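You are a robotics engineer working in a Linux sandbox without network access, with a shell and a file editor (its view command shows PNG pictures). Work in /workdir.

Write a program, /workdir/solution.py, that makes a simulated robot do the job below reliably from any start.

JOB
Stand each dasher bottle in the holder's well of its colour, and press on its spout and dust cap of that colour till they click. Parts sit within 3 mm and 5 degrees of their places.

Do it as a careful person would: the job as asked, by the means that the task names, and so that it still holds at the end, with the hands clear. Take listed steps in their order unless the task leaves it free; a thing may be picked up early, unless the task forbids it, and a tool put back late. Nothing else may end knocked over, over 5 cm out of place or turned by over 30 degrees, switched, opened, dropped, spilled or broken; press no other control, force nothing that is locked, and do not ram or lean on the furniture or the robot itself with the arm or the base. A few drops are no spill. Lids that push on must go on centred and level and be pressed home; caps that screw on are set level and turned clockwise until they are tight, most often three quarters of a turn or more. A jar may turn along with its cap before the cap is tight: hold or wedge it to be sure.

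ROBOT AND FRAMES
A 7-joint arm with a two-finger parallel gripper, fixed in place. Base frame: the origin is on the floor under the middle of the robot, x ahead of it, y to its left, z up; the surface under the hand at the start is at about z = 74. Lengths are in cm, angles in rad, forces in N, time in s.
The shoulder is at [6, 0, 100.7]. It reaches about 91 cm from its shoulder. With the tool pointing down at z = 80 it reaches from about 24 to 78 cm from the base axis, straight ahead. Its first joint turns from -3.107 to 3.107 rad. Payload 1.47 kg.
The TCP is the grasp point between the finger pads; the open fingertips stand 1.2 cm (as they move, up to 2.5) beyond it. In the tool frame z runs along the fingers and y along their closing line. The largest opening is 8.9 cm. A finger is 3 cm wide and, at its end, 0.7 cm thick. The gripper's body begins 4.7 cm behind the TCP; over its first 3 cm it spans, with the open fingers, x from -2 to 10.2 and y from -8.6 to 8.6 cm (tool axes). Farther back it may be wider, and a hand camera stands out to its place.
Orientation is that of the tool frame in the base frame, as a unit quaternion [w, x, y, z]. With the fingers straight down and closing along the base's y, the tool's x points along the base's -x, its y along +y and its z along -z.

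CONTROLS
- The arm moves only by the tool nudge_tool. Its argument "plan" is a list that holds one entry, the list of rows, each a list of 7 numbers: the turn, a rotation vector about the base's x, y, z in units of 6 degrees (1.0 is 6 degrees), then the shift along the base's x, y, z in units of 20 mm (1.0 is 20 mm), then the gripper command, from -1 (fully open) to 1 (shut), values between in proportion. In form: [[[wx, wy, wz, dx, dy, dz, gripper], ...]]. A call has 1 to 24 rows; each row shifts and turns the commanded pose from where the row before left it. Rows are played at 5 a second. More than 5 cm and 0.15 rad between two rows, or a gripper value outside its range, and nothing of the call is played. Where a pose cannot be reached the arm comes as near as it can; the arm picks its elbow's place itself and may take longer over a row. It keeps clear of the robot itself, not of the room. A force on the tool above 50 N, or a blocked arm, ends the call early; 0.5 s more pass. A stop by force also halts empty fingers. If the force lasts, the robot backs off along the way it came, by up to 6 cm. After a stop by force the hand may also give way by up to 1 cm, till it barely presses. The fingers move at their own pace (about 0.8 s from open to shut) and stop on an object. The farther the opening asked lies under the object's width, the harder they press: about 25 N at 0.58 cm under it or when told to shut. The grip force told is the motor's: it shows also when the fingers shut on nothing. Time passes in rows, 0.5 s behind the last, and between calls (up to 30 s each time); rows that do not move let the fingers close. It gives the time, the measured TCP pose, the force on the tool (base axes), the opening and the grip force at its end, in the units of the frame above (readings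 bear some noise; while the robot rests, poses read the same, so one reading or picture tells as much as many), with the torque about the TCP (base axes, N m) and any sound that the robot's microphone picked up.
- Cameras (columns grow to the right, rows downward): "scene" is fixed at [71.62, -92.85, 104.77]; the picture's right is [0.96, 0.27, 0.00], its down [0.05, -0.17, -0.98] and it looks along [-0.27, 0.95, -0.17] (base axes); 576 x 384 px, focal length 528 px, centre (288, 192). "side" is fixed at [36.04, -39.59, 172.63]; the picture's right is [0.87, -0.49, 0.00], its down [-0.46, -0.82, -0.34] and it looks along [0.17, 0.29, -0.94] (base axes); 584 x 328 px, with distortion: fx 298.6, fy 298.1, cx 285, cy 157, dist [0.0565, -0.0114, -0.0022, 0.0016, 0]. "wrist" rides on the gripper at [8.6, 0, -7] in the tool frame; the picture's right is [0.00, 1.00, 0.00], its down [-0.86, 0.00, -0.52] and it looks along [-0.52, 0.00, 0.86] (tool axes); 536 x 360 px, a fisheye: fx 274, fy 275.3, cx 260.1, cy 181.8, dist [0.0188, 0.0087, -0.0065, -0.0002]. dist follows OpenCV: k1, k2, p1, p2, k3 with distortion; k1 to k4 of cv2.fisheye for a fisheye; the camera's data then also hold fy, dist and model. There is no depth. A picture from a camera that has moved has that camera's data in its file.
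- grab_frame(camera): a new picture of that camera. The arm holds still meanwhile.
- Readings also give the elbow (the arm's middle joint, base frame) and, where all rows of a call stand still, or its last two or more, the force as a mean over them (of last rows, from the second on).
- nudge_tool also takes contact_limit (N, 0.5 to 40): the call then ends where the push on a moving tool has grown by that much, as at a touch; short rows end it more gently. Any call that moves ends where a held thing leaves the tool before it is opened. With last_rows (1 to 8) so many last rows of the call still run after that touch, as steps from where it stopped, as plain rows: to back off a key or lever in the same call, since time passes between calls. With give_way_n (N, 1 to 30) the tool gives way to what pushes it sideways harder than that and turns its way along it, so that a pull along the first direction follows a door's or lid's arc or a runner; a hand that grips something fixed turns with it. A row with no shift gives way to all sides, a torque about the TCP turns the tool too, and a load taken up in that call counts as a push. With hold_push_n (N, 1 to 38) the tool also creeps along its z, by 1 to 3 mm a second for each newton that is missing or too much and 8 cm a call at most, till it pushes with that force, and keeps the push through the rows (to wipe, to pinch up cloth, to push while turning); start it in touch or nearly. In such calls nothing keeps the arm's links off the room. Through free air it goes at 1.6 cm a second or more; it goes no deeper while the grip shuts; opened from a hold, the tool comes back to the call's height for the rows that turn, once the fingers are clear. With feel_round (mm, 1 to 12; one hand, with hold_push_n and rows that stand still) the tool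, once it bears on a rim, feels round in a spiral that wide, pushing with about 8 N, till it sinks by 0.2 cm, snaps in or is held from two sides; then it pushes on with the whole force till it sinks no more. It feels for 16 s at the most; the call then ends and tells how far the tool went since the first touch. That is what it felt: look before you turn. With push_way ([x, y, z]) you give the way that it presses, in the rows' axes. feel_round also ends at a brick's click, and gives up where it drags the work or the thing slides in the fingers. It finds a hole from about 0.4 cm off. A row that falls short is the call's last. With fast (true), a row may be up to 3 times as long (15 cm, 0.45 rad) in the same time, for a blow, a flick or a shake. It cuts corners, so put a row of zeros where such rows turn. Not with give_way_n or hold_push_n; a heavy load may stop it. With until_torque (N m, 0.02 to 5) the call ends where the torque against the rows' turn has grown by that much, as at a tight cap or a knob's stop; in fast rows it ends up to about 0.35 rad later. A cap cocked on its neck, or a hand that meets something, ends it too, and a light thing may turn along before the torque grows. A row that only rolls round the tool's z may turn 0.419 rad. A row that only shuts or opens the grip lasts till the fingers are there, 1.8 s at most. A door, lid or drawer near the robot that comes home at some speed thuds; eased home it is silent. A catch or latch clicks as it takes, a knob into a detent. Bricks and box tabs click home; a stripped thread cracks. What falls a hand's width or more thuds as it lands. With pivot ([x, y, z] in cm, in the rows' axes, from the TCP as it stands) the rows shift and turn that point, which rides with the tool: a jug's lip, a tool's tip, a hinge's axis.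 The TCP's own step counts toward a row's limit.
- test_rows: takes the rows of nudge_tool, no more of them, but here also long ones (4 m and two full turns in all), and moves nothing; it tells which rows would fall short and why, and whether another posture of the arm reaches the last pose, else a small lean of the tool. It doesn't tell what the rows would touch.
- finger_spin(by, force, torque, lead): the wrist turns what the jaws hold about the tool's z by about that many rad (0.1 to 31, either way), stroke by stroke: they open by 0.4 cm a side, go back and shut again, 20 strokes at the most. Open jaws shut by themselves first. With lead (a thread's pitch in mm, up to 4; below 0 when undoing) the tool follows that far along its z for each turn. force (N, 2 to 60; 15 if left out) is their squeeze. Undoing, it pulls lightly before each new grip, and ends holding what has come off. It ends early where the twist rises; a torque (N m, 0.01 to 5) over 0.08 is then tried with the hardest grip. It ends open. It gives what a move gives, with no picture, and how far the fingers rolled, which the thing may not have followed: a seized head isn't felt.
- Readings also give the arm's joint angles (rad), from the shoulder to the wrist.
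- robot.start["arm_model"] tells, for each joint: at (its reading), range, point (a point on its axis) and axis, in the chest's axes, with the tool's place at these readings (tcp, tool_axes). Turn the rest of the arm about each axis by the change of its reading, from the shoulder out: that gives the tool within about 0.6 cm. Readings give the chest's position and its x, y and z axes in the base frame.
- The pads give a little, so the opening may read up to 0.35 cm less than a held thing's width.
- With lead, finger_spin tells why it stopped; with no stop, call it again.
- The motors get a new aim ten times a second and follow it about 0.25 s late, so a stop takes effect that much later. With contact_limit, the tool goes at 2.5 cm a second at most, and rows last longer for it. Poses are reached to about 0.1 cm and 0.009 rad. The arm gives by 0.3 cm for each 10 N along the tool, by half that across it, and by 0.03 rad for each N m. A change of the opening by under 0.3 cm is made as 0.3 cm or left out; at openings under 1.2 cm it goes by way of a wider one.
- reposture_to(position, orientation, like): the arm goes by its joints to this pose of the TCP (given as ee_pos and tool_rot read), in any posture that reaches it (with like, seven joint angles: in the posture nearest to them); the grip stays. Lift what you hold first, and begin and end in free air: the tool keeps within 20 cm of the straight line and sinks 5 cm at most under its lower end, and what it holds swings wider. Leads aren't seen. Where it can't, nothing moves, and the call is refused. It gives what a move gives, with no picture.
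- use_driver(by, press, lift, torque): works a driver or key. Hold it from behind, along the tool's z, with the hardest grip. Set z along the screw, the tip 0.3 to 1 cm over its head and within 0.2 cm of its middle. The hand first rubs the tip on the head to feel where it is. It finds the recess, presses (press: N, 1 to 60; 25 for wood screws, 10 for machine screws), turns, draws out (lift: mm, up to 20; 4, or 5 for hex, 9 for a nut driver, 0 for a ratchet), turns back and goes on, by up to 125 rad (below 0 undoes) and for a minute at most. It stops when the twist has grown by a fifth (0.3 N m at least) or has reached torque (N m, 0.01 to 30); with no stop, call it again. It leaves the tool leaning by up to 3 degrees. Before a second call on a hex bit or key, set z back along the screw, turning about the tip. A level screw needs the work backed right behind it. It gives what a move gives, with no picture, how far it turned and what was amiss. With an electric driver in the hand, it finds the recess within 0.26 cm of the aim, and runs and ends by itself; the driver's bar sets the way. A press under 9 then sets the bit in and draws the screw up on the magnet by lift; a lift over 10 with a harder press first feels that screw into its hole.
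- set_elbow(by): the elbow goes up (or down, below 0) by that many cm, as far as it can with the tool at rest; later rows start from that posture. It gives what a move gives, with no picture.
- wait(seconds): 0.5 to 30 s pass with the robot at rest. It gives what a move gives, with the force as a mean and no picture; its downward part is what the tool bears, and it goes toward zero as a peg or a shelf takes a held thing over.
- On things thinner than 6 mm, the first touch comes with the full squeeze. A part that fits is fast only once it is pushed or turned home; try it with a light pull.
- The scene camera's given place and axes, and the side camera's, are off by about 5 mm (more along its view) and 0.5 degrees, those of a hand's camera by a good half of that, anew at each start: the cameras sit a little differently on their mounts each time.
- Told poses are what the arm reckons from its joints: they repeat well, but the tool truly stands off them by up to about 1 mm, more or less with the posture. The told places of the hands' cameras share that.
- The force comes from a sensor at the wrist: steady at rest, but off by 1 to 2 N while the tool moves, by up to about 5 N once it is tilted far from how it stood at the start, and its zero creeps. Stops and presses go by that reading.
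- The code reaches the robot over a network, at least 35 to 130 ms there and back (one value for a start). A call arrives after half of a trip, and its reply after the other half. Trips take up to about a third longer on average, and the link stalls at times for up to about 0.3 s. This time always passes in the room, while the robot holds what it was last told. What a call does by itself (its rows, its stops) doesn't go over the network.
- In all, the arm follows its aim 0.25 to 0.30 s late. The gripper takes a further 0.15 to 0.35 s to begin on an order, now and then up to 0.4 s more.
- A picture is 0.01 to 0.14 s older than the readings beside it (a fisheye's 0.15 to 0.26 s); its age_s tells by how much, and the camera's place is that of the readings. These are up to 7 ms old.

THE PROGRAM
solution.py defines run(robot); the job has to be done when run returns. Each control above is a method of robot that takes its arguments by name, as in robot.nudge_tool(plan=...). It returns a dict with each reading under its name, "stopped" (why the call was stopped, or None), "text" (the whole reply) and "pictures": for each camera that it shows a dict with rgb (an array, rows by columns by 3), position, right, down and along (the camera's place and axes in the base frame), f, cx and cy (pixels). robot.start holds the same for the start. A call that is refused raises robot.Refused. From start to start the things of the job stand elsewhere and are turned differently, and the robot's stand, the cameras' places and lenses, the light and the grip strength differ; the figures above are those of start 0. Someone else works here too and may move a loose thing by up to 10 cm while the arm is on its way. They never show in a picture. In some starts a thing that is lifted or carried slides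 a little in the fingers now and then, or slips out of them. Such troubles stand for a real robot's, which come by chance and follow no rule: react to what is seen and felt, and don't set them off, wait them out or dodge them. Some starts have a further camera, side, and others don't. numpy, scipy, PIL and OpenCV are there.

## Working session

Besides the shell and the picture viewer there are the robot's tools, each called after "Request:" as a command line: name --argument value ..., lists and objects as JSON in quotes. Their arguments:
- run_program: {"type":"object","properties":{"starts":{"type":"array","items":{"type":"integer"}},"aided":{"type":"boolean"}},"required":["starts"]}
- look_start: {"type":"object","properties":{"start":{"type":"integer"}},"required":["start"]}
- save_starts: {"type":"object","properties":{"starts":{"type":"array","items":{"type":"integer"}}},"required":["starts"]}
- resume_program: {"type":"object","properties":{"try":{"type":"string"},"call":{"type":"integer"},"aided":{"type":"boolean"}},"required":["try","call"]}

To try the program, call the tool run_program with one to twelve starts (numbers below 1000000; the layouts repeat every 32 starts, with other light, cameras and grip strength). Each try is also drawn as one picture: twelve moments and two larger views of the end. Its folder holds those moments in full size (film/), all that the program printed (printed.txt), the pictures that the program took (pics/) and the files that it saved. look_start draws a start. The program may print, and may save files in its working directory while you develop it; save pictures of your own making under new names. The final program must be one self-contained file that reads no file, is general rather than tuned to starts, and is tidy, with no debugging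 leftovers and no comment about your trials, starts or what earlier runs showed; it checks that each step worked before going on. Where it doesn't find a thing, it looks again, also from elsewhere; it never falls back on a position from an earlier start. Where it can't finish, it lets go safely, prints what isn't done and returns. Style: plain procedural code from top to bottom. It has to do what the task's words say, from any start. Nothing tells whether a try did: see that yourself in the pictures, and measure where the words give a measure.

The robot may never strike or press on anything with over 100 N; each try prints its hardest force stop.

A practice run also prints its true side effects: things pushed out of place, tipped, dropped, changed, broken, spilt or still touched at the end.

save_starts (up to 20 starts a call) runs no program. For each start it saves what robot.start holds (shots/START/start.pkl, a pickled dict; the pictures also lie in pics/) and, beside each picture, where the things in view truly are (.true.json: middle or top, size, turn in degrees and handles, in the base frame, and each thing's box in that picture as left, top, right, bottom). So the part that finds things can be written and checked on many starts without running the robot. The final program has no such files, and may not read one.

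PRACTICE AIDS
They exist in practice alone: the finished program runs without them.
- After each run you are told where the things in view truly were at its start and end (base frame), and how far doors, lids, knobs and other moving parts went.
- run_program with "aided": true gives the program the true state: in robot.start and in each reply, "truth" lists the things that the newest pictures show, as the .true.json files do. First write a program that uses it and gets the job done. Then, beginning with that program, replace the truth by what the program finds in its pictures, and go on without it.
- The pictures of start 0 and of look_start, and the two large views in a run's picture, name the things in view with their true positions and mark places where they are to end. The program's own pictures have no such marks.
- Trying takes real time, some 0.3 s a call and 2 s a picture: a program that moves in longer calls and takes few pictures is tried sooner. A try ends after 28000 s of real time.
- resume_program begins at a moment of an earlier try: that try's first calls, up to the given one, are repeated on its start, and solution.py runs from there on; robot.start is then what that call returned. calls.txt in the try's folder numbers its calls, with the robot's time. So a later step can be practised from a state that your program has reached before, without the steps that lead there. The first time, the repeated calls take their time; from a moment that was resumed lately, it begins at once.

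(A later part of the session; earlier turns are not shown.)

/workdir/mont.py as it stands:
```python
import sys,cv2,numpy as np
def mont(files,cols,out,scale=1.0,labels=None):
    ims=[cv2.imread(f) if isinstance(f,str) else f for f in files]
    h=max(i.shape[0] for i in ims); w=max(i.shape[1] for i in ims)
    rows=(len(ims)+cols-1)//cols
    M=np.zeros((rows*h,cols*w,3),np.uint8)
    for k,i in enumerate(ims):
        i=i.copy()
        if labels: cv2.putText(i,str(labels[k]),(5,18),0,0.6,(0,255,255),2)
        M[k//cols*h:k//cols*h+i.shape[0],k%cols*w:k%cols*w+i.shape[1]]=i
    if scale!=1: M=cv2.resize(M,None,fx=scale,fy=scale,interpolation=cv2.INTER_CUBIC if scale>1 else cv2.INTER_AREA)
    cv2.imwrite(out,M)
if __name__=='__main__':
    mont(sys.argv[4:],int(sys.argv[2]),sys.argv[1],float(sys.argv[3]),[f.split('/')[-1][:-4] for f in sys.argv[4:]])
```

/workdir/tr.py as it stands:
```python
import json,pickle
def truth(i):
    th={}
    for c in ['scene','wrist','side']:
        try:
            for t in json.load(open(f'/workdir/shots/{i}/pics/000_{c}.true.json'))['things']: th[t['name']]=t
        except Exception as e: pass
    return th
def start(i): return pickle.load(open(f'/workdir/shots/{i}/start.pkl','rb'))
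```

```bash
cd /workdir; ls -R runs/003_start0 | head -60; cut -c1-420 runs/003_start0/printed.txt | head -150; cat runs/003_start0/calls.txt | cut -c1-200
```

```text
runs/003_start0:
calls.txt
film
film.png
log.pkl
pics
printed.txt
solution.py

runs/003_start0/film:
00_0s.png
01_5s.png
02_5s.png
03_7s.png
04_8s.png
05_8s.png
06_14s.png
07_14s.png
08_14s.png
09_15s.png
10_15s.png
11_15s.png

runs/003_start0/pics:
000_scene.json
000_scene.png
000_side.json
000_side.png
000_wrist.json
000_wrist.png
002_wrist.json
002_wrist.png
004_wrist.json
004_wrist.png
007_wrist.json
007_wrist.png
009_wrist.json
009_wrist.png
010_scene.json
010_scene.png
012_wrist.json
012_wrist.png
013_scene.json
013_scene.png
015_wrist.json
015_wrist.png
017_wrist.json
017_wrist.png
020_wrist.json
020_wrist.png
021_scene.json
021_scene.png
023_wrist.json
023_wrist.png
024_scene.json
024_scene.png
025_side.json
025_side.png
['Refused', 'start']
[{'name': 'red dasher bottle', 'centre': [57.0, 20.8, 79.2], 'size': [4.4, 4.4, 10.5], 'yaw': 177.0, 'tilt': 0, 'foot_top_z': [74.0, 84.5]}, {'name': 'yellow dasher bottle', 'centre': [35.8, 5.4, 79.2], 'size': [4.4, 4.4, 10.5], 'yaw': 53.0, 'tilt': 0, 'foot_top_z': [74.0, 84.5]}, {'name': 'green dasher bottle', 'centre': [54.1, 10.1, 79.2], 'size': [4.4, 4.4, 10.5], 'yaw': -30.0, 'tilt': 0, 'foot_top_z': [74.0, 84.5
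GO [ 50 -22  90] real 2.59 ['stopped', 'text', 'time', 'ee_pos', 'tool_rot', 'wrist_force', 'ft_torque', 'opening', 'finger_force', 'joint angles', 'elbow', "joints allow a turn about the tool's z of", 'chest position', 'chest axes', 'truth', 'pictures'] []
time: 2.6
ee_pos: [50.03, -22.0, 90.02]
tool_rot: [-0.002, -0.001, 1.0, 0.0]
wrist_force: [0.2, -0.1, 0.3]
ft_torque: [0.02, 0.02, -0.01]
opening: 8.88
finger_force: 0.0
joint angles: [1.424, -0.979, -1.531, 1.979, -1.005, 1.381, -2.925]
elbow: [7.7, -24.69, 117.2]
joints allow a turn about the tool's z of: [6.283, -0.175]
chest position: [-0.02, -0.0, 100.7]
chest axes: [[1.0, 0.0, 0.0], [0.0, 1.0, 0.0], [0.0, 0.0, 1.0]]
SHOT real 1.2 ['stopped', 'text', 'taken', 'truth', 'pictures']
taken
GO [ 54.5 -22.1  80. ] real 1.06 ['stopped', 'text', 'time', 'ee_pos', 'tool_rot', 'wrist_force', 'ft_torque', 'opening', 'finger_force', 'joint angles', 'elbow', "joints allow a turn about the tool's z of", 'chest position', 'chest axes', 'truth', 'pictures'] []
time: 4.2
ee_pos: [54.47, -22.06, 79.99]
tool_rot: [-0.001, 0.0, 1.0, 0.0]
wrist_force: [0.1, 0.3, 0.2]
ft_torque: [-0.02, -0.01, -0.01]
opening: 8.88
finger_force: 0.0
joint angles: [1.642, -1.114, -1.78, 1.887, -1.18, 1.251, -2.868]
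elbow: [13.09, -26.3, 112.71]
joints allow a turn about the tool's z of: [6.283, -0.175]
chest position: [-0.01, -0.0, 100.7]
chest axes: [[1.0, 0.0, -0.0001], [0.0, 1.0, 0.0], [0.0001, 0.0, 1.0]]
SHOT real 1.04 ['stopped', 'text', 'taken', 'truth', 'pictures']
taken
GO [ 51.5 -26.7  79. ] real 0.88 ['stopped', 'text', 'time', 'ee_pos', 'tool_rot', 'wrist_force', 'ft_torque', 'opening', 'finger_force', 'joint angles', 'elbow', "joints allow a turn about the tool's z of", 'chest position', 'chest axes', 'truth', 'pictures'] []
time: 5.3
ee_pos: [51.51, -26.7, 79.08]
tool_rot: [0.003, -0.001, 1.0, 0.002]
wrist_force: [-0.1, -0.4, 0.1]
ft_torque: [0.07, -0.03, -0.01]
opening: 8.88
finger_force: 0.1
joint angles: [1.525, -1.126, -1.789, 1.913, -1.197, 1.23, -2.962]
elbow: [9.9, -27.09, 112.3]
joints allow a turn about the tool's z of: [6.283, 0.0]
chest position: [-0.02, -0.0, 100.7]
chest axes: [[1.0, 0.0, 0.0001], [0.0, 1.0, 0.0], [-0.0001, 0.0, 1.0]]
SHOT real 1.28 ['stopped', 'text', 'taken', 'truth', 'pictures']
taken
GO [ 51.5 -26.7  79. ] real 1.16 ['stopped', 'text', 'time', 'ee_pos', 'tool_rot', 'wrist_force', 'ft_torque', 'opening', 'finger_force', 'joint angles', 'elbow', "joints allow a turn about the tool's z of", 'chest position', 'chest axes', 'truth', 'pictures'] []
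time: 6.7
ee_pos: [51.49, -26.76, 78.98]
tool_rot: [0.0, 0.001, 1.0, -0.001]
wrist_force: [-0.1, -0.4, 0.2]
ft_torque: [0.05, -0.01, 0.0]
opening: 4.88
finger_force: 0.0
joint angles: [1.531, -1.122, -1.792, 1.911, -1.201, 1.232, -2.953]
elbow: [9.99, -27.12, 112.41]
joints allow a turn about the tool's z of: [6.283, -0.175]
chest position: [-0.02, -0.0, 100.7]
chest axes: [[1.0, 0.0, 0.0], [0.0, 1.0, 0.0], [0.0, 0.0, 1.0]]
SHOT real 0.99 ['stopped', 'text', 'taken', 'truth', 'pictures']
taken
SHOT real 0.61 ['stopped', 'text', 'taken', 'truth', 'pictures']
taken
GO [ 51.5 -26.7  79. ] real 0.78 ['stopped', 'text', 'time', 'ee_pos', 'tool_rot', 'wrist_force', 'ft_torque', 'opening', 'finger_force', 'joint angles', 'elbow', "joints allow a turn about the tool's z of", 'chest position', 'chest axes', 'truth', 'pictures'] []
time: 7.7
ee_pos: [51.57, -26.63, 79.0]
tool_rot: [0.0, 0.002, 1.0, -0.001]
wrist_force: [0.0, -0.2, -0.1]
ft_torque: [0.04, -0.01, 0.0]
opening: 0.0
finger_force: 20.8
joint angles: [1.532, -1.121, -1.792, 1.911, -1.201, 1.232, -2.951]
elbow: [10.09, -27.12, 112.39]
joints allow a turn about the tool's z of: [6.283, 0.0]
chest position: [-0.02, -0.0, 100.7]
chest axes: [[1.0, 0.0, 0.0], [0.0, 1.0, 0.0], [0.0, 0.0, 1.0]]
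SHOT real 1.29 ['stopped', 'text', 'taken', 'truth', 'pictures']
taken
SHOT real 0.66 ['stopped', 'text', 'taken', 'truth', 'pictures']
taken
GO [46 -8 90] real 1.89 ['stopped', 'text', 'time', 'ee_pos', 'tool_rot', 'wrist_force', 'ft_torque', 'opening', 'finger_force', 'joint angles', 'elbow', "joints allow a turn about the tool's z of", 'chest position', 'chest axes', 'truth', 'pictures'] []
time: 10.1
ee_pos: [45.93, -7.99, 89.99]
tool_rot: [0.002, -0.002, 1.0, -0.001]
wrist_force: [-0.1, -0.1, 0.1]
ft_torque: [0.02, -0.02, 0.0]
opening: 8.84
finger_force: 0.1
joint angles: [1.374, -0.948, -1.335, 2.3, -0.956, 1.319, -2.615]
elbow: [6.5, -23.59, 118.78]
joints allow a turn about the tool's z of: [6.283, -0.524]
chest position: [-0.02, -0.0, 100.7]
chest axes: [[1.0, 0.0, 0.0], [0.0, 1.0, 0.0], [0.0, 0.0, 1.0]]
SHOT real 1.04 ['stopped', 'text', 'taken', 'truth', 'pictures']
taken
GO [55 -2 90] real 1.02 ['stopped', 'text', 'time', 'ee_pos', 'tool_rot', 'wrist_force', 'ft_torque', 'opening', 'finger_force', 'joint angles', 'elbow', "joints allow a turn about the tool's z of", 'chest position', 'chest axes', 'truth', 'pictures'] []
time: 11.6
ee_pos: [54.98, -2.06, 89.95]
tool_rot: [-0.003, -0.001, 1.0, -0.001]
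wrist_force: [0.0, -0.3, 0.2]
ft_torque: [0.03, -0.02, 0.0]
opening: 8.84
finger_force: 0.1
joint angles: [1.838, -0.876, -1.58, 1.995, -0.922, 1.302, -2.548]
elbow: [17.0, -20.41, 119.41]
joints allow a turn about the tool's z of: [6.109, -0.524]
chest position: [-0.02, -0.0, 100.7]
chest axes: [[1.0, 0.0, 0.0], [0.0, 1.0, 0.0], [0.0, 0.0, 1.0]]
SHOT real 1.18 ['stopped', 'text', 'taken', 'truth', 'pictures']
taken
GO [ 55  -2 100] real 1.66 ['stopped', 'text', 'time', 'ee_pos', 'tool_rot', 'wrist_force', 'ft_torque', 'opening', 'finger_force', 'joint angles', 'elbow', 'out of reach, approached as far as the arm can', "joints allow a turn about the tool's z of", 'chest position', 'chest axes', 'truth', 'pictures'] []
time: 13.8
ee_pos: [54.98, -1.94, 98.9]
tool_rot: [0.216, -0.329, 0.914, 0.094]
wrist_force: [-0.1, 0.1, -0.6]
ft_torque: [0.01, -0.04, 0.0]
opening: 8.84
finger_force: 0.0
joint angles: [1.915, -1.957, -0.857, 2.138, -1.566, 1.89, -3.067]
elbow: [19.29, -25.4, 92.89]
out of reach, approached as far as the arm can: row 7 (row 7: joint 7 at its end (1 is at the shoulder); short by 1.2 cm and 0.105 rad)
joints allow a turn about the tool's z of: [6.109, 0.0]
chest position: [-0.01, -0.0, 100.7]
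chest axes: [[1.0, 0.0, -0.0001], [0.0, 1.0, 0.0], [0.0001, 0.0, 1.0]]
SHOT real 1.27 ['stopped', 'text', 'taken', 'truth', 'pictures']
taken
SHOT real 0.54 ['stopped', 'text', 'taken', 'truth', 'pictures']
taken
GO [50 -5 90] real 0.77 ['stopped', 'text', 'time', 'ee_pos', 'tool_rot', 'wrist_force', 'ft_torque', 'opening', 'finger_force', 'joint angles', 'elbow', 'out of reach, approached as far as the arm can', "joints allow a turn about the tool's z of", 'chest position', 'chest axes', 'truth', 'pictures'] []
time: 14.8
ee_pos: [54.71, -2.01, 98.69]
tool_rot: [0.229, -0.323, 0.913, 0.099]
wrist_force: [-0.2, 0.0, -0.1]
ft_torque: [0.01, -0.04, -0.01]
opening: 8.84
finger_force: 0.2
joint angles: [1.923, -2.021, -0.829, 2.171, -1.604, 1.911, -3.063]
elbow: [19.3, -24.9, 91.11]
out of reach, approached as far as the arm can: row 1 (row 1: joint 2, 7 at its end (1 is at the shoulder); short by 1.2 cm and 0.105 rad)
joints allow a turn about the tool's z of: [6.109, 0.0]
chest position: [-0.02, -0.0, 100.7]
chest axes: [[1.0, 0.0, 0.0], [0.0, 1.0, 0.0], [0.0, 0.0, 1.0]]
SHOT real 1.0 ['stopped', 'text', 'taken', 'truth', 'pictures']
taken
SHOT real 0.55 ['stopped', 'text', 'taken', 'truth', 'pictures']
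taken
SHOT real 1.13 ['stopped', 'text', 'taken', 'truth', 'pictures']
taken
{'stopped': None, 'text': 'would fall short: row 1 (row 1: joint 2, 7 at its end (1 is at the shoulder); short by 48.9 cm and 0.017 rad; no clear posture reaches the last pose from here)', 'would fall short': 'row 1 (row 1: joint 2, 7 at its end (1 is at the shoulder); short by 48.9 cm and 0.017 rad; no clear posture reaches the last pose from here)', 'truth': [{'name': 'red dasher bottle', 'centre': [57.0, 20.8, 79.
1 2.6 s nudge_tool
2 2.7 s grab_frame
3 4.2 s nudge_tool
4 4.3 s grab_frame
5 5.3 s nudge_tool
6 5.4 s grab_frame
7 6.7 s nudge_tool
8 6.8 s grab_frame
9 6.9 s grab_frame
10 7.7 s nudge_tool
11 7.8 s grab_frame
12 7.9 s grab_frame
13 10.1 s nudge_tool
14 10.2 s grab_frame
15 11.6 s nudge_tool
16 11.7 s grab_frame
17 13.8 s nudge_tool
18 13.9 s grab_frame
19 14.0 s grab_frame
20 14.8 s nudge_tool
21 14.9 s grab_frame
22 15.0 s grab_frame
23 15.1 s grab_frame
24 15.2 s test_rows
```

View /workdir/runs/003_start0/film.png

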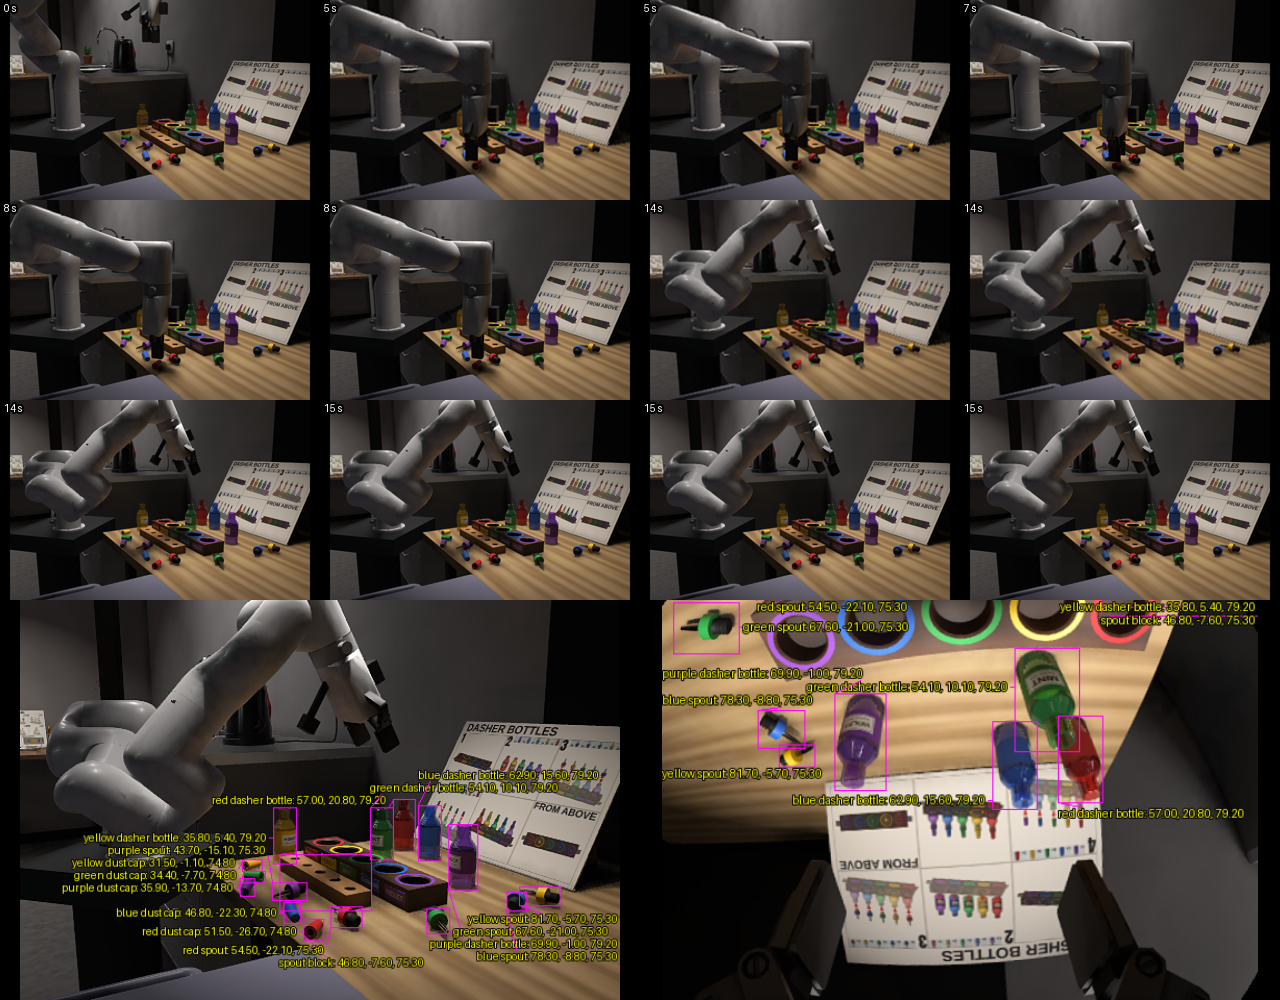

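```bash
cd /workdir; P=runs/003_start0/pics; python3 mont.py v/a.png 2 1.7 $P/004_wrist.png $P/007_wrist.png $P/009_wrist.png $P/012_wrist.png $P/015_wrist.png $P/017_wrist.png; cat $P/004_wrist.json
```

```text
{"position": [45.83, -22.15, 86.95], "right": [0.0013, 1.0, 0.004], "down": [0.8546, -0.0032, 0.5194], "along": [0.5194, 0.0028, -0.8546], "f": 274.0, "cx": 260.1, "cy": 181.8, "fy": 275.3, "dist": [0.0188, 0.0087, -0.0065, -0.0002], "model": "fisheye", "age_s": 0.25}
```

View /workdir/v/a.png

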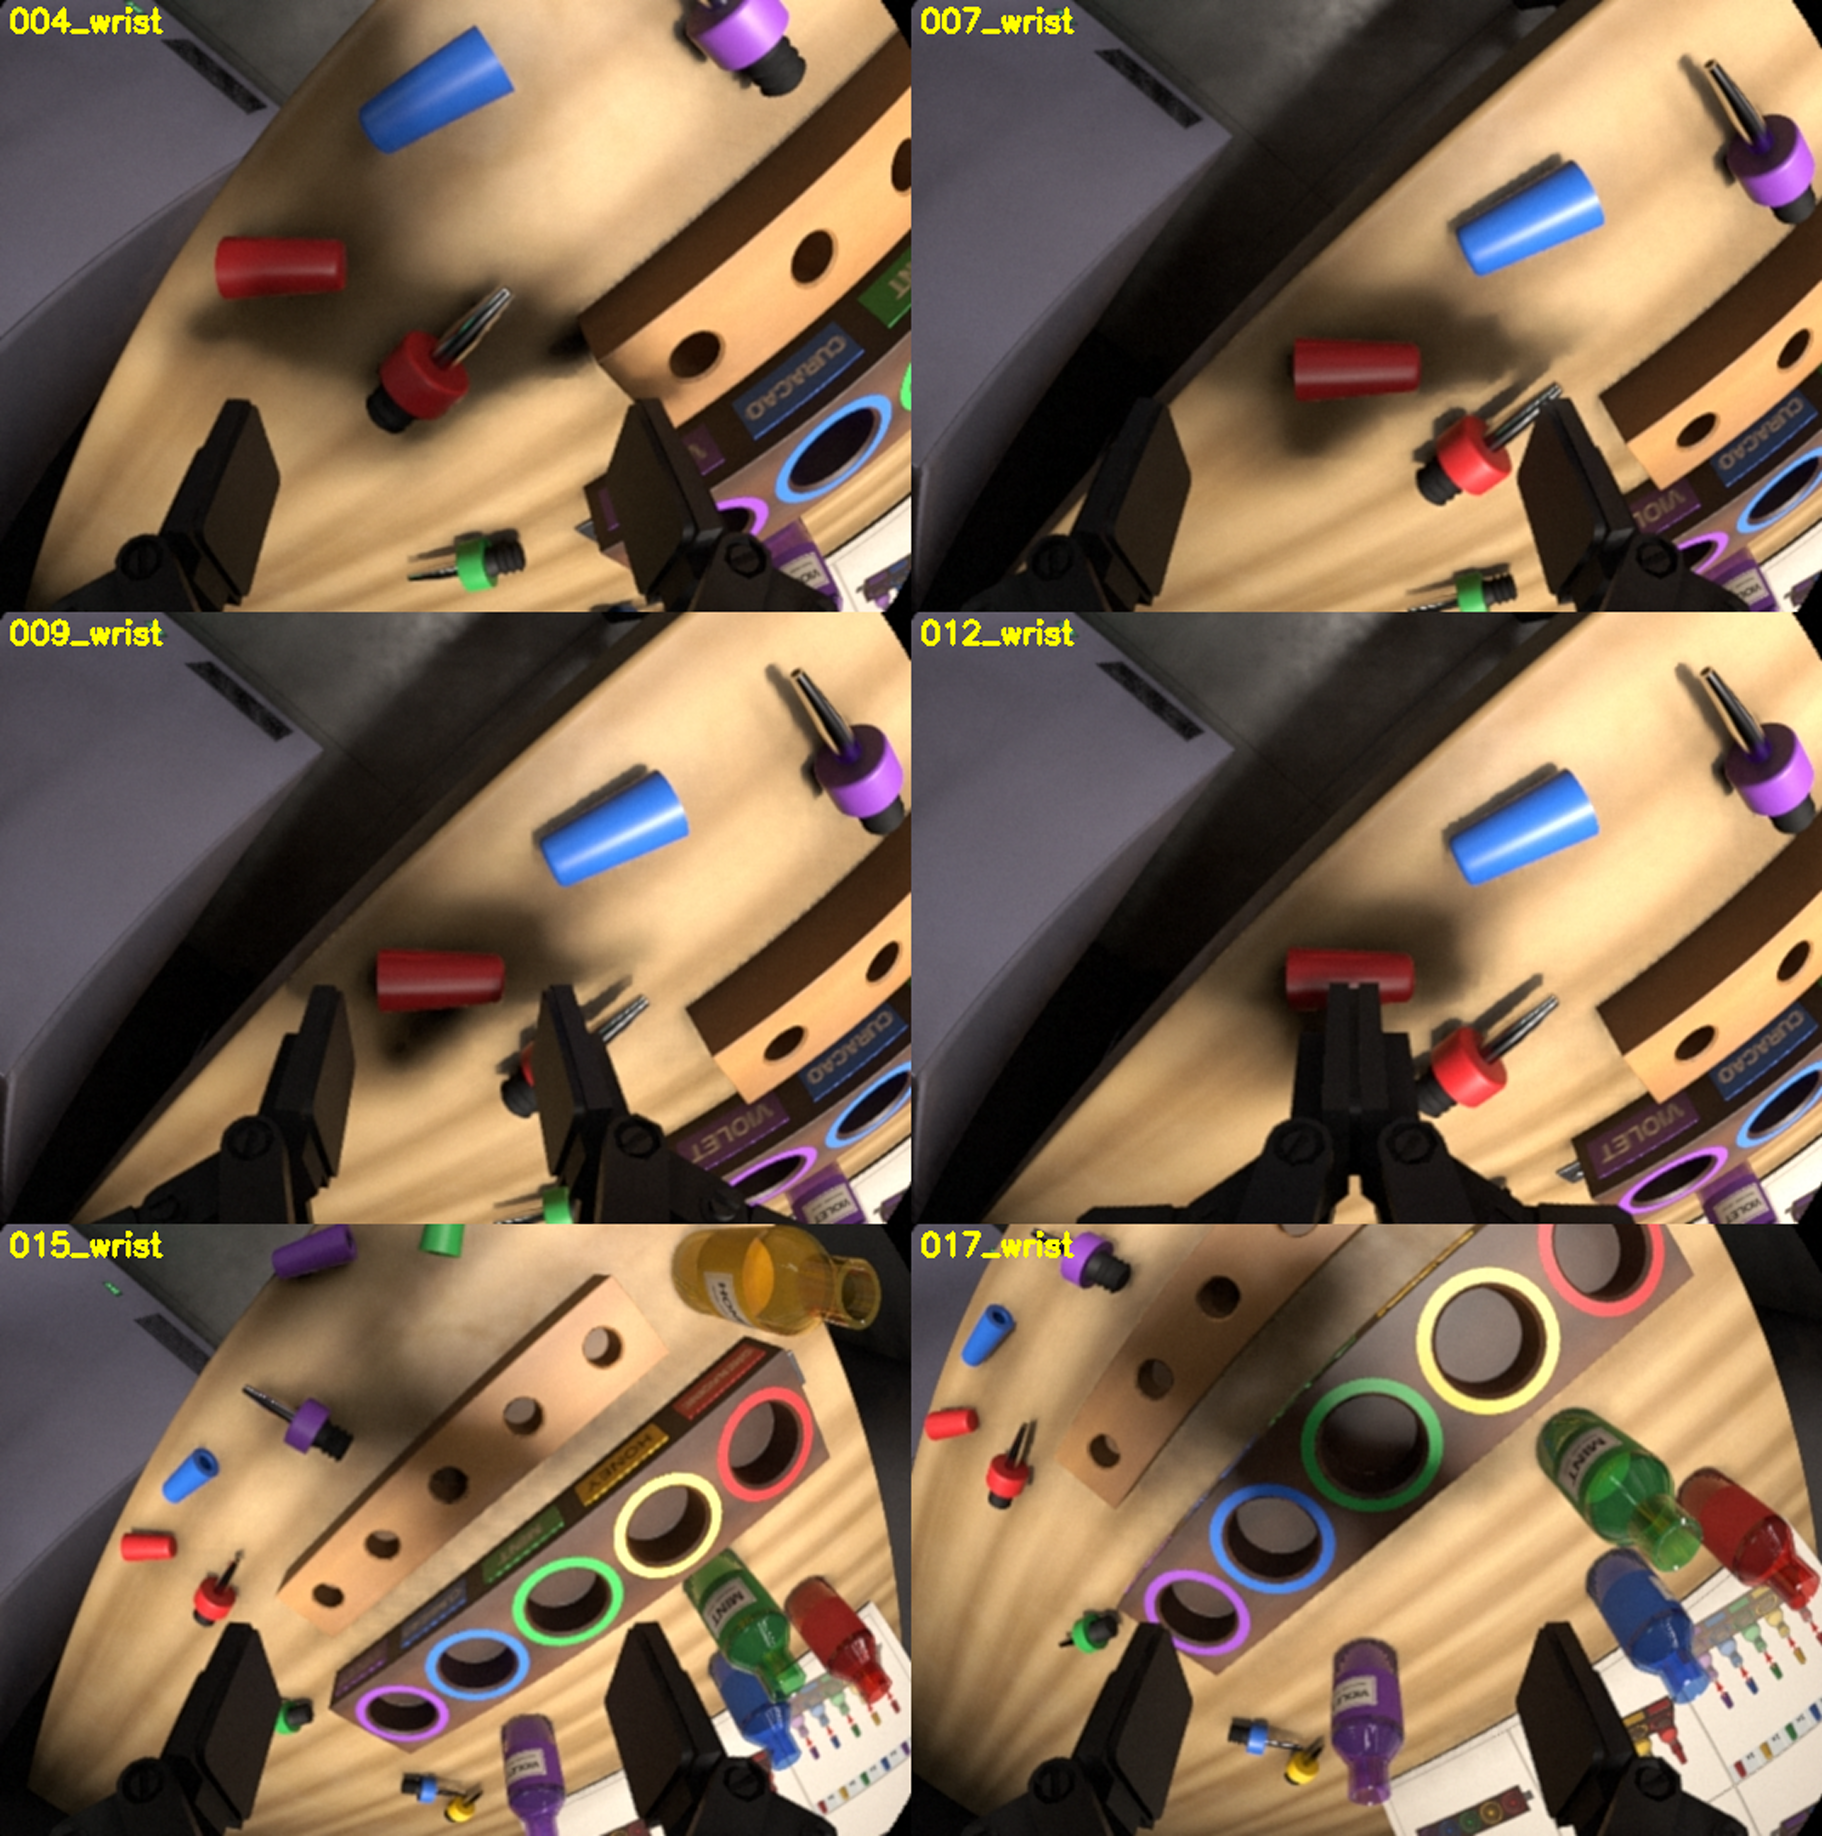

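```bash
cd /workdir; cat > k0.py <<'E'
import numpy as np
from scipy.spatial.transform import Rotation as Rot
from tr import *
np.set_printoptions(precision=3,suppress=True,linewidth=160)
for i in [0,3,12]:
    m=start(i)['arm_model']
    P=np.array(m['point']);A=np.array(m['axis']);A/=np.linalg.norm(A,axis=1)[:,None]
    R=np.eye(3);t=np.zeros(3)
    for k in range(7):
        print(k,R@P[k]+t,R@A[k])
        Rk=Rot.from_rotvec(-A[k]*m['at'][k]).as_matrix()
        t=R@(P[k]-Rk@P[k])+t;R=R@Rk
    print(R@np.array(m['tcp'])+t);print(R@np.array(m['tool_axes']).T)
    print(start(i)['joint angles'])
for i in range(20):
    s=start(i);w=s['pictures']['wrist'];c=s['pictures']['scene']
    print(i,w['f'],w['fy'],w['cx'],w['cy'],w['dist'],c['position'],c['f'],c.get('dist'),s['pictures']['side']['position'])
E
python3 k0.py
```

```text
0 [6. 0. 0.] [0. 0. 1.]
1 [6. 0. 0.] [0. 1. 0.]
2 [ 5.996  0.002 29.295] [-0. -0.  1.]
3 [11.246  0.004 29.295] [0. 1. 0.]
4 [ 3.486 -0.    63.545] [-0.  0.  1.]
5 [ 3.486 -0.    63.545] [-0.  1. -0.]
6 [-4.117 -0.001 73.246] [-0.  0.  1.]
[-4.128 -0.005 88.226]
[[-1.  0. -0.]
 [-0. -1.  0.]
 [-0.  0.  1.]]
[1.326, -0.819, -0.853, 2.037, -0.588, 1.695, -2.56]
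0 [6. 0. 0.] [0. 0. 1.]
1 [6. 0. 0.] [-0.  1.  0.]
2 [ 6.001 -0.002 29.3  ] [0. 0. 1.]
3 [11.253 -0.006 29.301] [0. 1. 0.]
4 [ 3.505 -0.007 63.554] [ 0. -0.  1.]
5 [ 3.505 -0.007 63.554] [0. 1. 0.]
6 [-4.093 -0.012 73.265] [ 0. -0.  1.]
[-4.083 -0.017 88.245]
[[-1. -0.  0.]
 [ 0. -1. -0.]
 [ 0. -0.  1.]]
[-1.66, -0.796, 1.028, 1.939, 0.665, 1.665, 2.416]
0 [6. 0. 0.] [0. 0. 1.]
1 [6. 0. 0.] [0. 1. 0.]
2 [ 6.001 -0.001 29.298] [0. 0. 1.]
3 [11.256 -0.    29.303] [0. 1. 0.]
4 [ 3.509 -0.001 63.548] [ 0. -0.  1.]
5 [ 3.509 -0.001 63.548] [0. 1. 0.]
6 [-4.09   0.001 73.254] [ 0. -0.  1.]
[-4.089 -0.004 88.234]
[[-1. -0.  0.]
 [ 0. -1. -0.]
 [ 0.  0.  1.]]
[1.421, 0.113, 0.01, 1.583, -0.002, 1.445, -1.71]
0 274.0 275.3 260.1 181.8 [ 0.019  0.009 -0.006 -0.   ] [ 71.62 -92.85 104.77] 527.5 None [ 36.04 -39.59 172.63]
1 274.0 275.3 260.1 181.8 [ 0.019  0.009 -0.006 -0.   ] [ 62.17 -33.14 117.11] 527.5 None [ 20.29  38.18 169.68]
2 274.0 275.3 260.1 181.8 [ 0.019  0.009 -0.006 -0.   ] [ 60.4  -78.94 123.74] 527.5 None [ 48.86 -37.76 206.15]
3 274.0 275.3 260.1 181.8 [ 0.019  0.009 -0.006 -0.   ] [117.3   -8.24 125.76] 508.3 None [ 44.66  10.37 175.55]
4 274.0 275.3 260.1 181.8 [ 0.019  0.009 -0.006 -0.   ] [-22.04  84.62 115.93] 507.8 None [  8.    36.23 168.7 ]
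5 274.0 275.3 260.1 181.8 [ 0.019  0.009 -0.006 -0.   ] [104.23 -20.95 114.59] 502.7 None [ 59.77  23.12 171.15]
6 274.0 275.3 260.1 181.8 [ 0.019  0.009 -0.006 -0.   ] [-12.16 -57.2  112.69] 527.5 None [ 54.26  10.54 178.24]
7 274.0 275.3 260.1 181.8 [ 0.019  0.009 -0.006 -0.   ] [111.61 -19.41 123.15] 517.2 None [ 73.66  15.88 172.98]
8 274.0 275.3 260.1 181.8 [ 0.019  0.009 -0.006 -0.   ] [124.92   2.48 120.94] 513.1 None [ 54.79  19.26 176.91]
9 274.0 275.3 260.1 181.8 [ 0.019  0.009 -0.006 -0.   ] [ 53.32 -90.18 109.68] 527.5 None [ 47.01 -48.06 205.9 ]
10 274.0 275.3 260.1 181.8 [ 0.019  0.009 -0.006 -0.   ] [ 52.09 -47.62 109.55] 502.8 None [ 47.55  27.54 173.89]
11 274.0 275.3 260.1 181.8 [ 0.019  0.009 -0.006 -0.   ] [-23.35  52.45 126.4 ] 503.4 None [ 17.4   20.31 171.73]
12 274.0 275.3 260.1 181.8 [ 0.019  0.009 -0.006 -0.   ] [107.06  13.03 118.12] 511.7 None [ 49.19  29.9  174.9 ]
13 274.0 275.3 260.1 181.8 [ 0.019  0.009 -0.006 -0.   ] [ 59.46 -88.39 117.36] 505.4 None [ 51.9  -15.49 178.36]
14 274.0 275.3 260.1 181.8 [ 0.019  0.009 -0.006 -0.   ] [102.18 -64.98 107.82] 525.9 None [ 22.53  -7.2  176.68]
15 274.0 275.3 260.1 181.8 [ 0.019  0.009 -0.006 -0.   ] [110.63   9.31 121.08] 523.4 None [ 49.66  29.49 175.64]
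16 274.0 275.3 260.1 181.8 [ 0.019  0.009 -0.006 -0.   ] [-12.1   39.9  113.57] 527.5 None [ 44.84 -56.29 202.51]
17 274.0 275.3 260.1 181.8 [ 0.019  0.009 -0.006 -0.   ] [-39.81  73.01 122.07] 527.5 None [  9.27  34.34 210.47]
18 274.0 275.3 260.1 181.8 [ 0.019  0.009 -0.006 -0.   ] [109.55 -34.34 123.96] 526.2 None [ 67.63  49.73 174.3 ]
19 274.0 275.3 260.1 181.8 [ 0.019  0.009 -0.006 -0.   ] [110.12 -15.7  126.39] 511.0 None [ 65.37  19.65 175.36]
```

```bash
cd /workdir; cat > lib0.py <<'E'
import numpy as np, time, pickle, cv2
from scipy.spatial.transform import Rotation as Rot
np.set_printoptions(precision=2,suppress=True,linewidth=160)
SHOULDER=np.array([6.0,0,100.7])
UPPER=np.array([5.25,0,29.3]); FORE=np.array([-7.75,0,34.25]); HAND=np.array([-7.6,0,24.69])
FLIP=np.diag([-1.,-1,1])
LO=np.array([-3.054,-2.024,-3.054,-0.052,-3.054,-1.658,-3.054]); HI=np.array([3.054,2.059,3.054,3.159,3.054,3.106,3.054])
def rz(a):
    a=np.asarray(a,float);c,s,o=np.cos(a),np.sin(a),np.zeros_like(a)
    return np.stack([c,-s,o,s,c,o,o,o,o+1],-1).reshape(a.shape+(3,3))
def ry(a):
    a=np.asarray(a,float);c,s,o=np.cos(a),np.sin(a),np.zeros_like(a)
    return np.stack([c,o,s,o,o+1,o,-s,o,c],-1).reshape(a.shape+(3,3))
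def fk(q):
    q=np.asarray(q,float)
    R=rz(q[...,0])@ry(q[...,1])@rz(q[...,2]); E=SHOULDER+R@UPPER
    R=R@ry(q[...,3]); W=E+R@FORE
    R=R@rz(q[...,4])@ry(q[...,5]); P=W+R@HAND
    return P,R@rz(q[...,6])@FLIP,E,W
def wrap(a): return (a+np.pi)%(2*np.pi)-np.pi
def postures(p,R,q7):
    R6=R@FLIP@rz(-q7); d=p-R6@HAND-SHOULDER
    a,b=np.linalg.norm(UPPER),np.linalg.norm(FORE)
    c=((d*d).sum(-1)-a*a-b*b)/(2*a*b)
    q4=np.arctan2(UPPER[0],UPPER[2])-np.arctan2(FORE[0],FORE[2])+np.arccos(np.clip(c,-1,1))
    v=ry(-q4)@UPPER+FORE
    u=np.einsum('...ji,...j->...i',R6,d)
    s=-u[...,1]/v[...,0]
    ok=(abs(c)<1)&(abs(s)<1)
    out=[]
    for q5 in (np.arcsin(np.clip(s,-1,1)),wrap(np.pi-np.arcsin(np.clip(s,-1,1)))):
        q6=wrap(np.arctan2(v[...,0]*np.cos(q5),v[...,2])-np.arctan2(u[...,0],u[...,2]))
        M=R6@ry(-q6)@rz(-q5)@ry(-q4)
        for sg in (1,-1):
            out.append(np.stack([np.arctan2(sg*M[...,1,2],sg*M[...,0,2]),sg*np.arccos(np.clip(M[...,2,2],-1,1)),np.arctan2(sg*M[...,2,1],-sg*M[...,2,0]),q4,q5,q6,q7],-1))
    return np.concatenate(out)[np.tile(ok,4)]
def ik(p,R,near=None):
    q=postures(np.asarray(p,float),R,np.linspace(-2.95,2.95,1181))
    q=q[((q>LO+0.1)&(q<HI-0.1)).all(1)]
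    if not len(q): return None
    cost=q[:,2]**2+0.2*q[:,4]**2+0.02*q[:,6]**2
    return q[cost.argmin()]
def pose(r):
    w,x,y,z=r['tool_rot']
    return np.array(r['ee_pos'],float), Rot.from_quat([x,y,z,w]).as_matrix()
def quat(R):
    x,y,z,w=Rot.from_matrix(R).as_quat(); return [w,x,y,z]
def tool(yaw,tilt=0.0):
    "camera side towards yaw; tilt>0: fingers point towards yaw"
    return rz(np.radians(yaw))@ry(-np.radians(tilt))@np.diag([1.,-1,-1])
CAM=np.array([8.6,0,-7.])
S={}
def brief(r):
    return ' '.join(f"{k}={r[k]}" for k in r if k not in('text','truth','pictures','chest position','chest axes','elbow',"joints allow a turn about the tool's z of") and r[k] is not None)
def note(r):
    S['r']=r
    if 'truth' in r: S['truth']={t['name']:t for t in r['truth']}
    return r
def init(robot):
    S.update(robot=robot,g=-1,log=[]); note(robot.start)
    S['g']=float(np.clip(1-2*robot.start['opening']/8.88,-1,1))
def go(p,R,g=None,step=3,quiet=False,**kw):
    if g is not None: S['g']=g
    p0,R0=pose(S['r'])
    d=np.array(p)-p0; w=Rot.from_matrix(R@R0.T).as_rotvec()
    n=int(max(1,np.ceil(np.linalg.norm(d)/step),np.ceil(np.linalg.norm(w)/0.14)))
    row=list(w/n/np.radians(6))+list(d/n/2)+[S['g']]
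    while n>0:
        k=min(n,24); n-=k
        r=note(S['robot'].nudge_tool(plan=[[row]*k],**kw))
        if r['stopped']: break
    if not quiet: print('GO',np.round(p,2),brief(r))
    return r
def rows(rs,**kw):
    r=note(S['robot'].nudge_tool(plan=[[list(map(float,x)) for x in rs]],**kw)); S['g']=rs[-1][6]
    print('ROWS',kw,brief(r)); return r
def grip(width):
    return rows([[0,0,0,0,0,0,float(np.clip(1-2*width/8.88,-1,1))]])
def jump(p,R,quiet=False):
    q=ik(p,R)
    if q is None: print('NO IK',p); return None
    t=time.time()
    try: r=note(S['robot'].reposture_to(position=list(map(float,p)),orientation=quat(R),like=list(q)))
    except S['robot'].Refused as e:
        print('REFUSED',p,q,e); return None
    if not quiet: print('JUMP',np.round(p,2),q,'real',round(time.time()-t,1),brief(r))
    return r
def shot(tag='',cam='wrist'):
    r=S['robot'].grab_frame(camera=cam)
    if 'truth' in r: S['truth']={t['name']:t for t in r['truth']}
    S['log'].append(dict(tag=tag,cam=cam,pic=r['pictures'][cam],truth=r.get('truth'),read={k:v for k,v in S['r'].items() if k not in('pictures','truth')}))
    return r['pictures'][cam]
def save(): pickle.dump(S['log'],open('log.pkl','wb'))
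E
cat > e1.py <<'E'
def run(robot):
    init(robot)
    T=dict(S['truth'])
    p,R=pose(robot.start)
    go([p[0],p[1],114],R)
    for az in (60,25,-10):
        R=tool(az,31); c=SHOULDER*[1,1,0]+rz(np.radians(az))@[46,0,124]
        if jump(c-R@CAM,R): shot('sweep')
        T.update(S['truth'])
    P=np.array([t['centre'] for n,t in T.items() if 'block' not in n])
    mid=(P.max(0)+P.min(0))/2
    u=np.linalg.svd(P[:,:2]-mid[:2])[2][0]; u=np.append(u,0)
    for s,dy,tl in ((-16,0,31),(0,70,15),(16,0,31),(0,-70,15)):
        at=mid+s*u; at[2]=74
        az=np.degrees(np.arctan2(at[1],at[0]-6))+dy
        R=tool(az,tl); look=R@[-0.52,0,0.856]
        if jump(at-look*38-R@CAM,R): shot('survey')
    near=sorted((n for n in T if 'block' not in n and 'bottle' not in n),key=lambda n:np.hypot(*T[n]['centre'][:2]))[:4]
    for n in near:
        c=np.array(T[n]['centre']); az=np.degrees(np.arctan2(c[1],c[0]-6))
        R=tool(az,0)
        if jump([c[0],c[1],91],R): shot(n)
    save()
E
cat lib0.py e1.py > solution.py; python3 - <<'E'
from lib0 import *
from tr import *
for i in range(5):
    s=start(i);p,R,E,W=fk(s['joint angles']);p0,R0=pose(s)
    q=ik(p0,R0)
    print(p-p0,Rot.from_matrix(R@R0.T).as_rotvec()*57,E-s['elbow'],q,fk(q)[0]-p0)
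E
```

```text
[-0.04  0.02  0.02] [ 0.04  0.07 -0.03] [ 0.02 -0.04  0.03] [-0.54 -0.45  0.4   2.08  0.17  1.48  2.95] [-0.  0.  0.]
[ 0.01 -0.02 -0.03] [-0.1   0.03  0.05] [ 0.05 -0.03 -0.02] [ 0.53  0.02  0.13  1.81 -0.    1.31 -2.48] [-0.  0. -0.]
[0.01 0.04 0.06] [ 0.08 -0.13  0.04] [ 0.02  0.04 -0.03] [ 0.61 -0.1  -0.01  1.81 -0.    1.43 -2.54] [ 0.  0. -0.]
[0.02 0.03 0.02] [ 0.08 -0.06 -0.05] [-0.05 -0.04  0.04] [-0.44 -0.26  0.26  1.99  0.07  1.41  2.95] [ 0. -0. -0.]
[ 0.01  0.04 -0.04] [ 0.02 -0.08  0.04] [0.03 0.03 0.01] [ 0.47  0.01  0.08  1.68 -0.    1.45 -2.59] [-0. -0.  0.]
```

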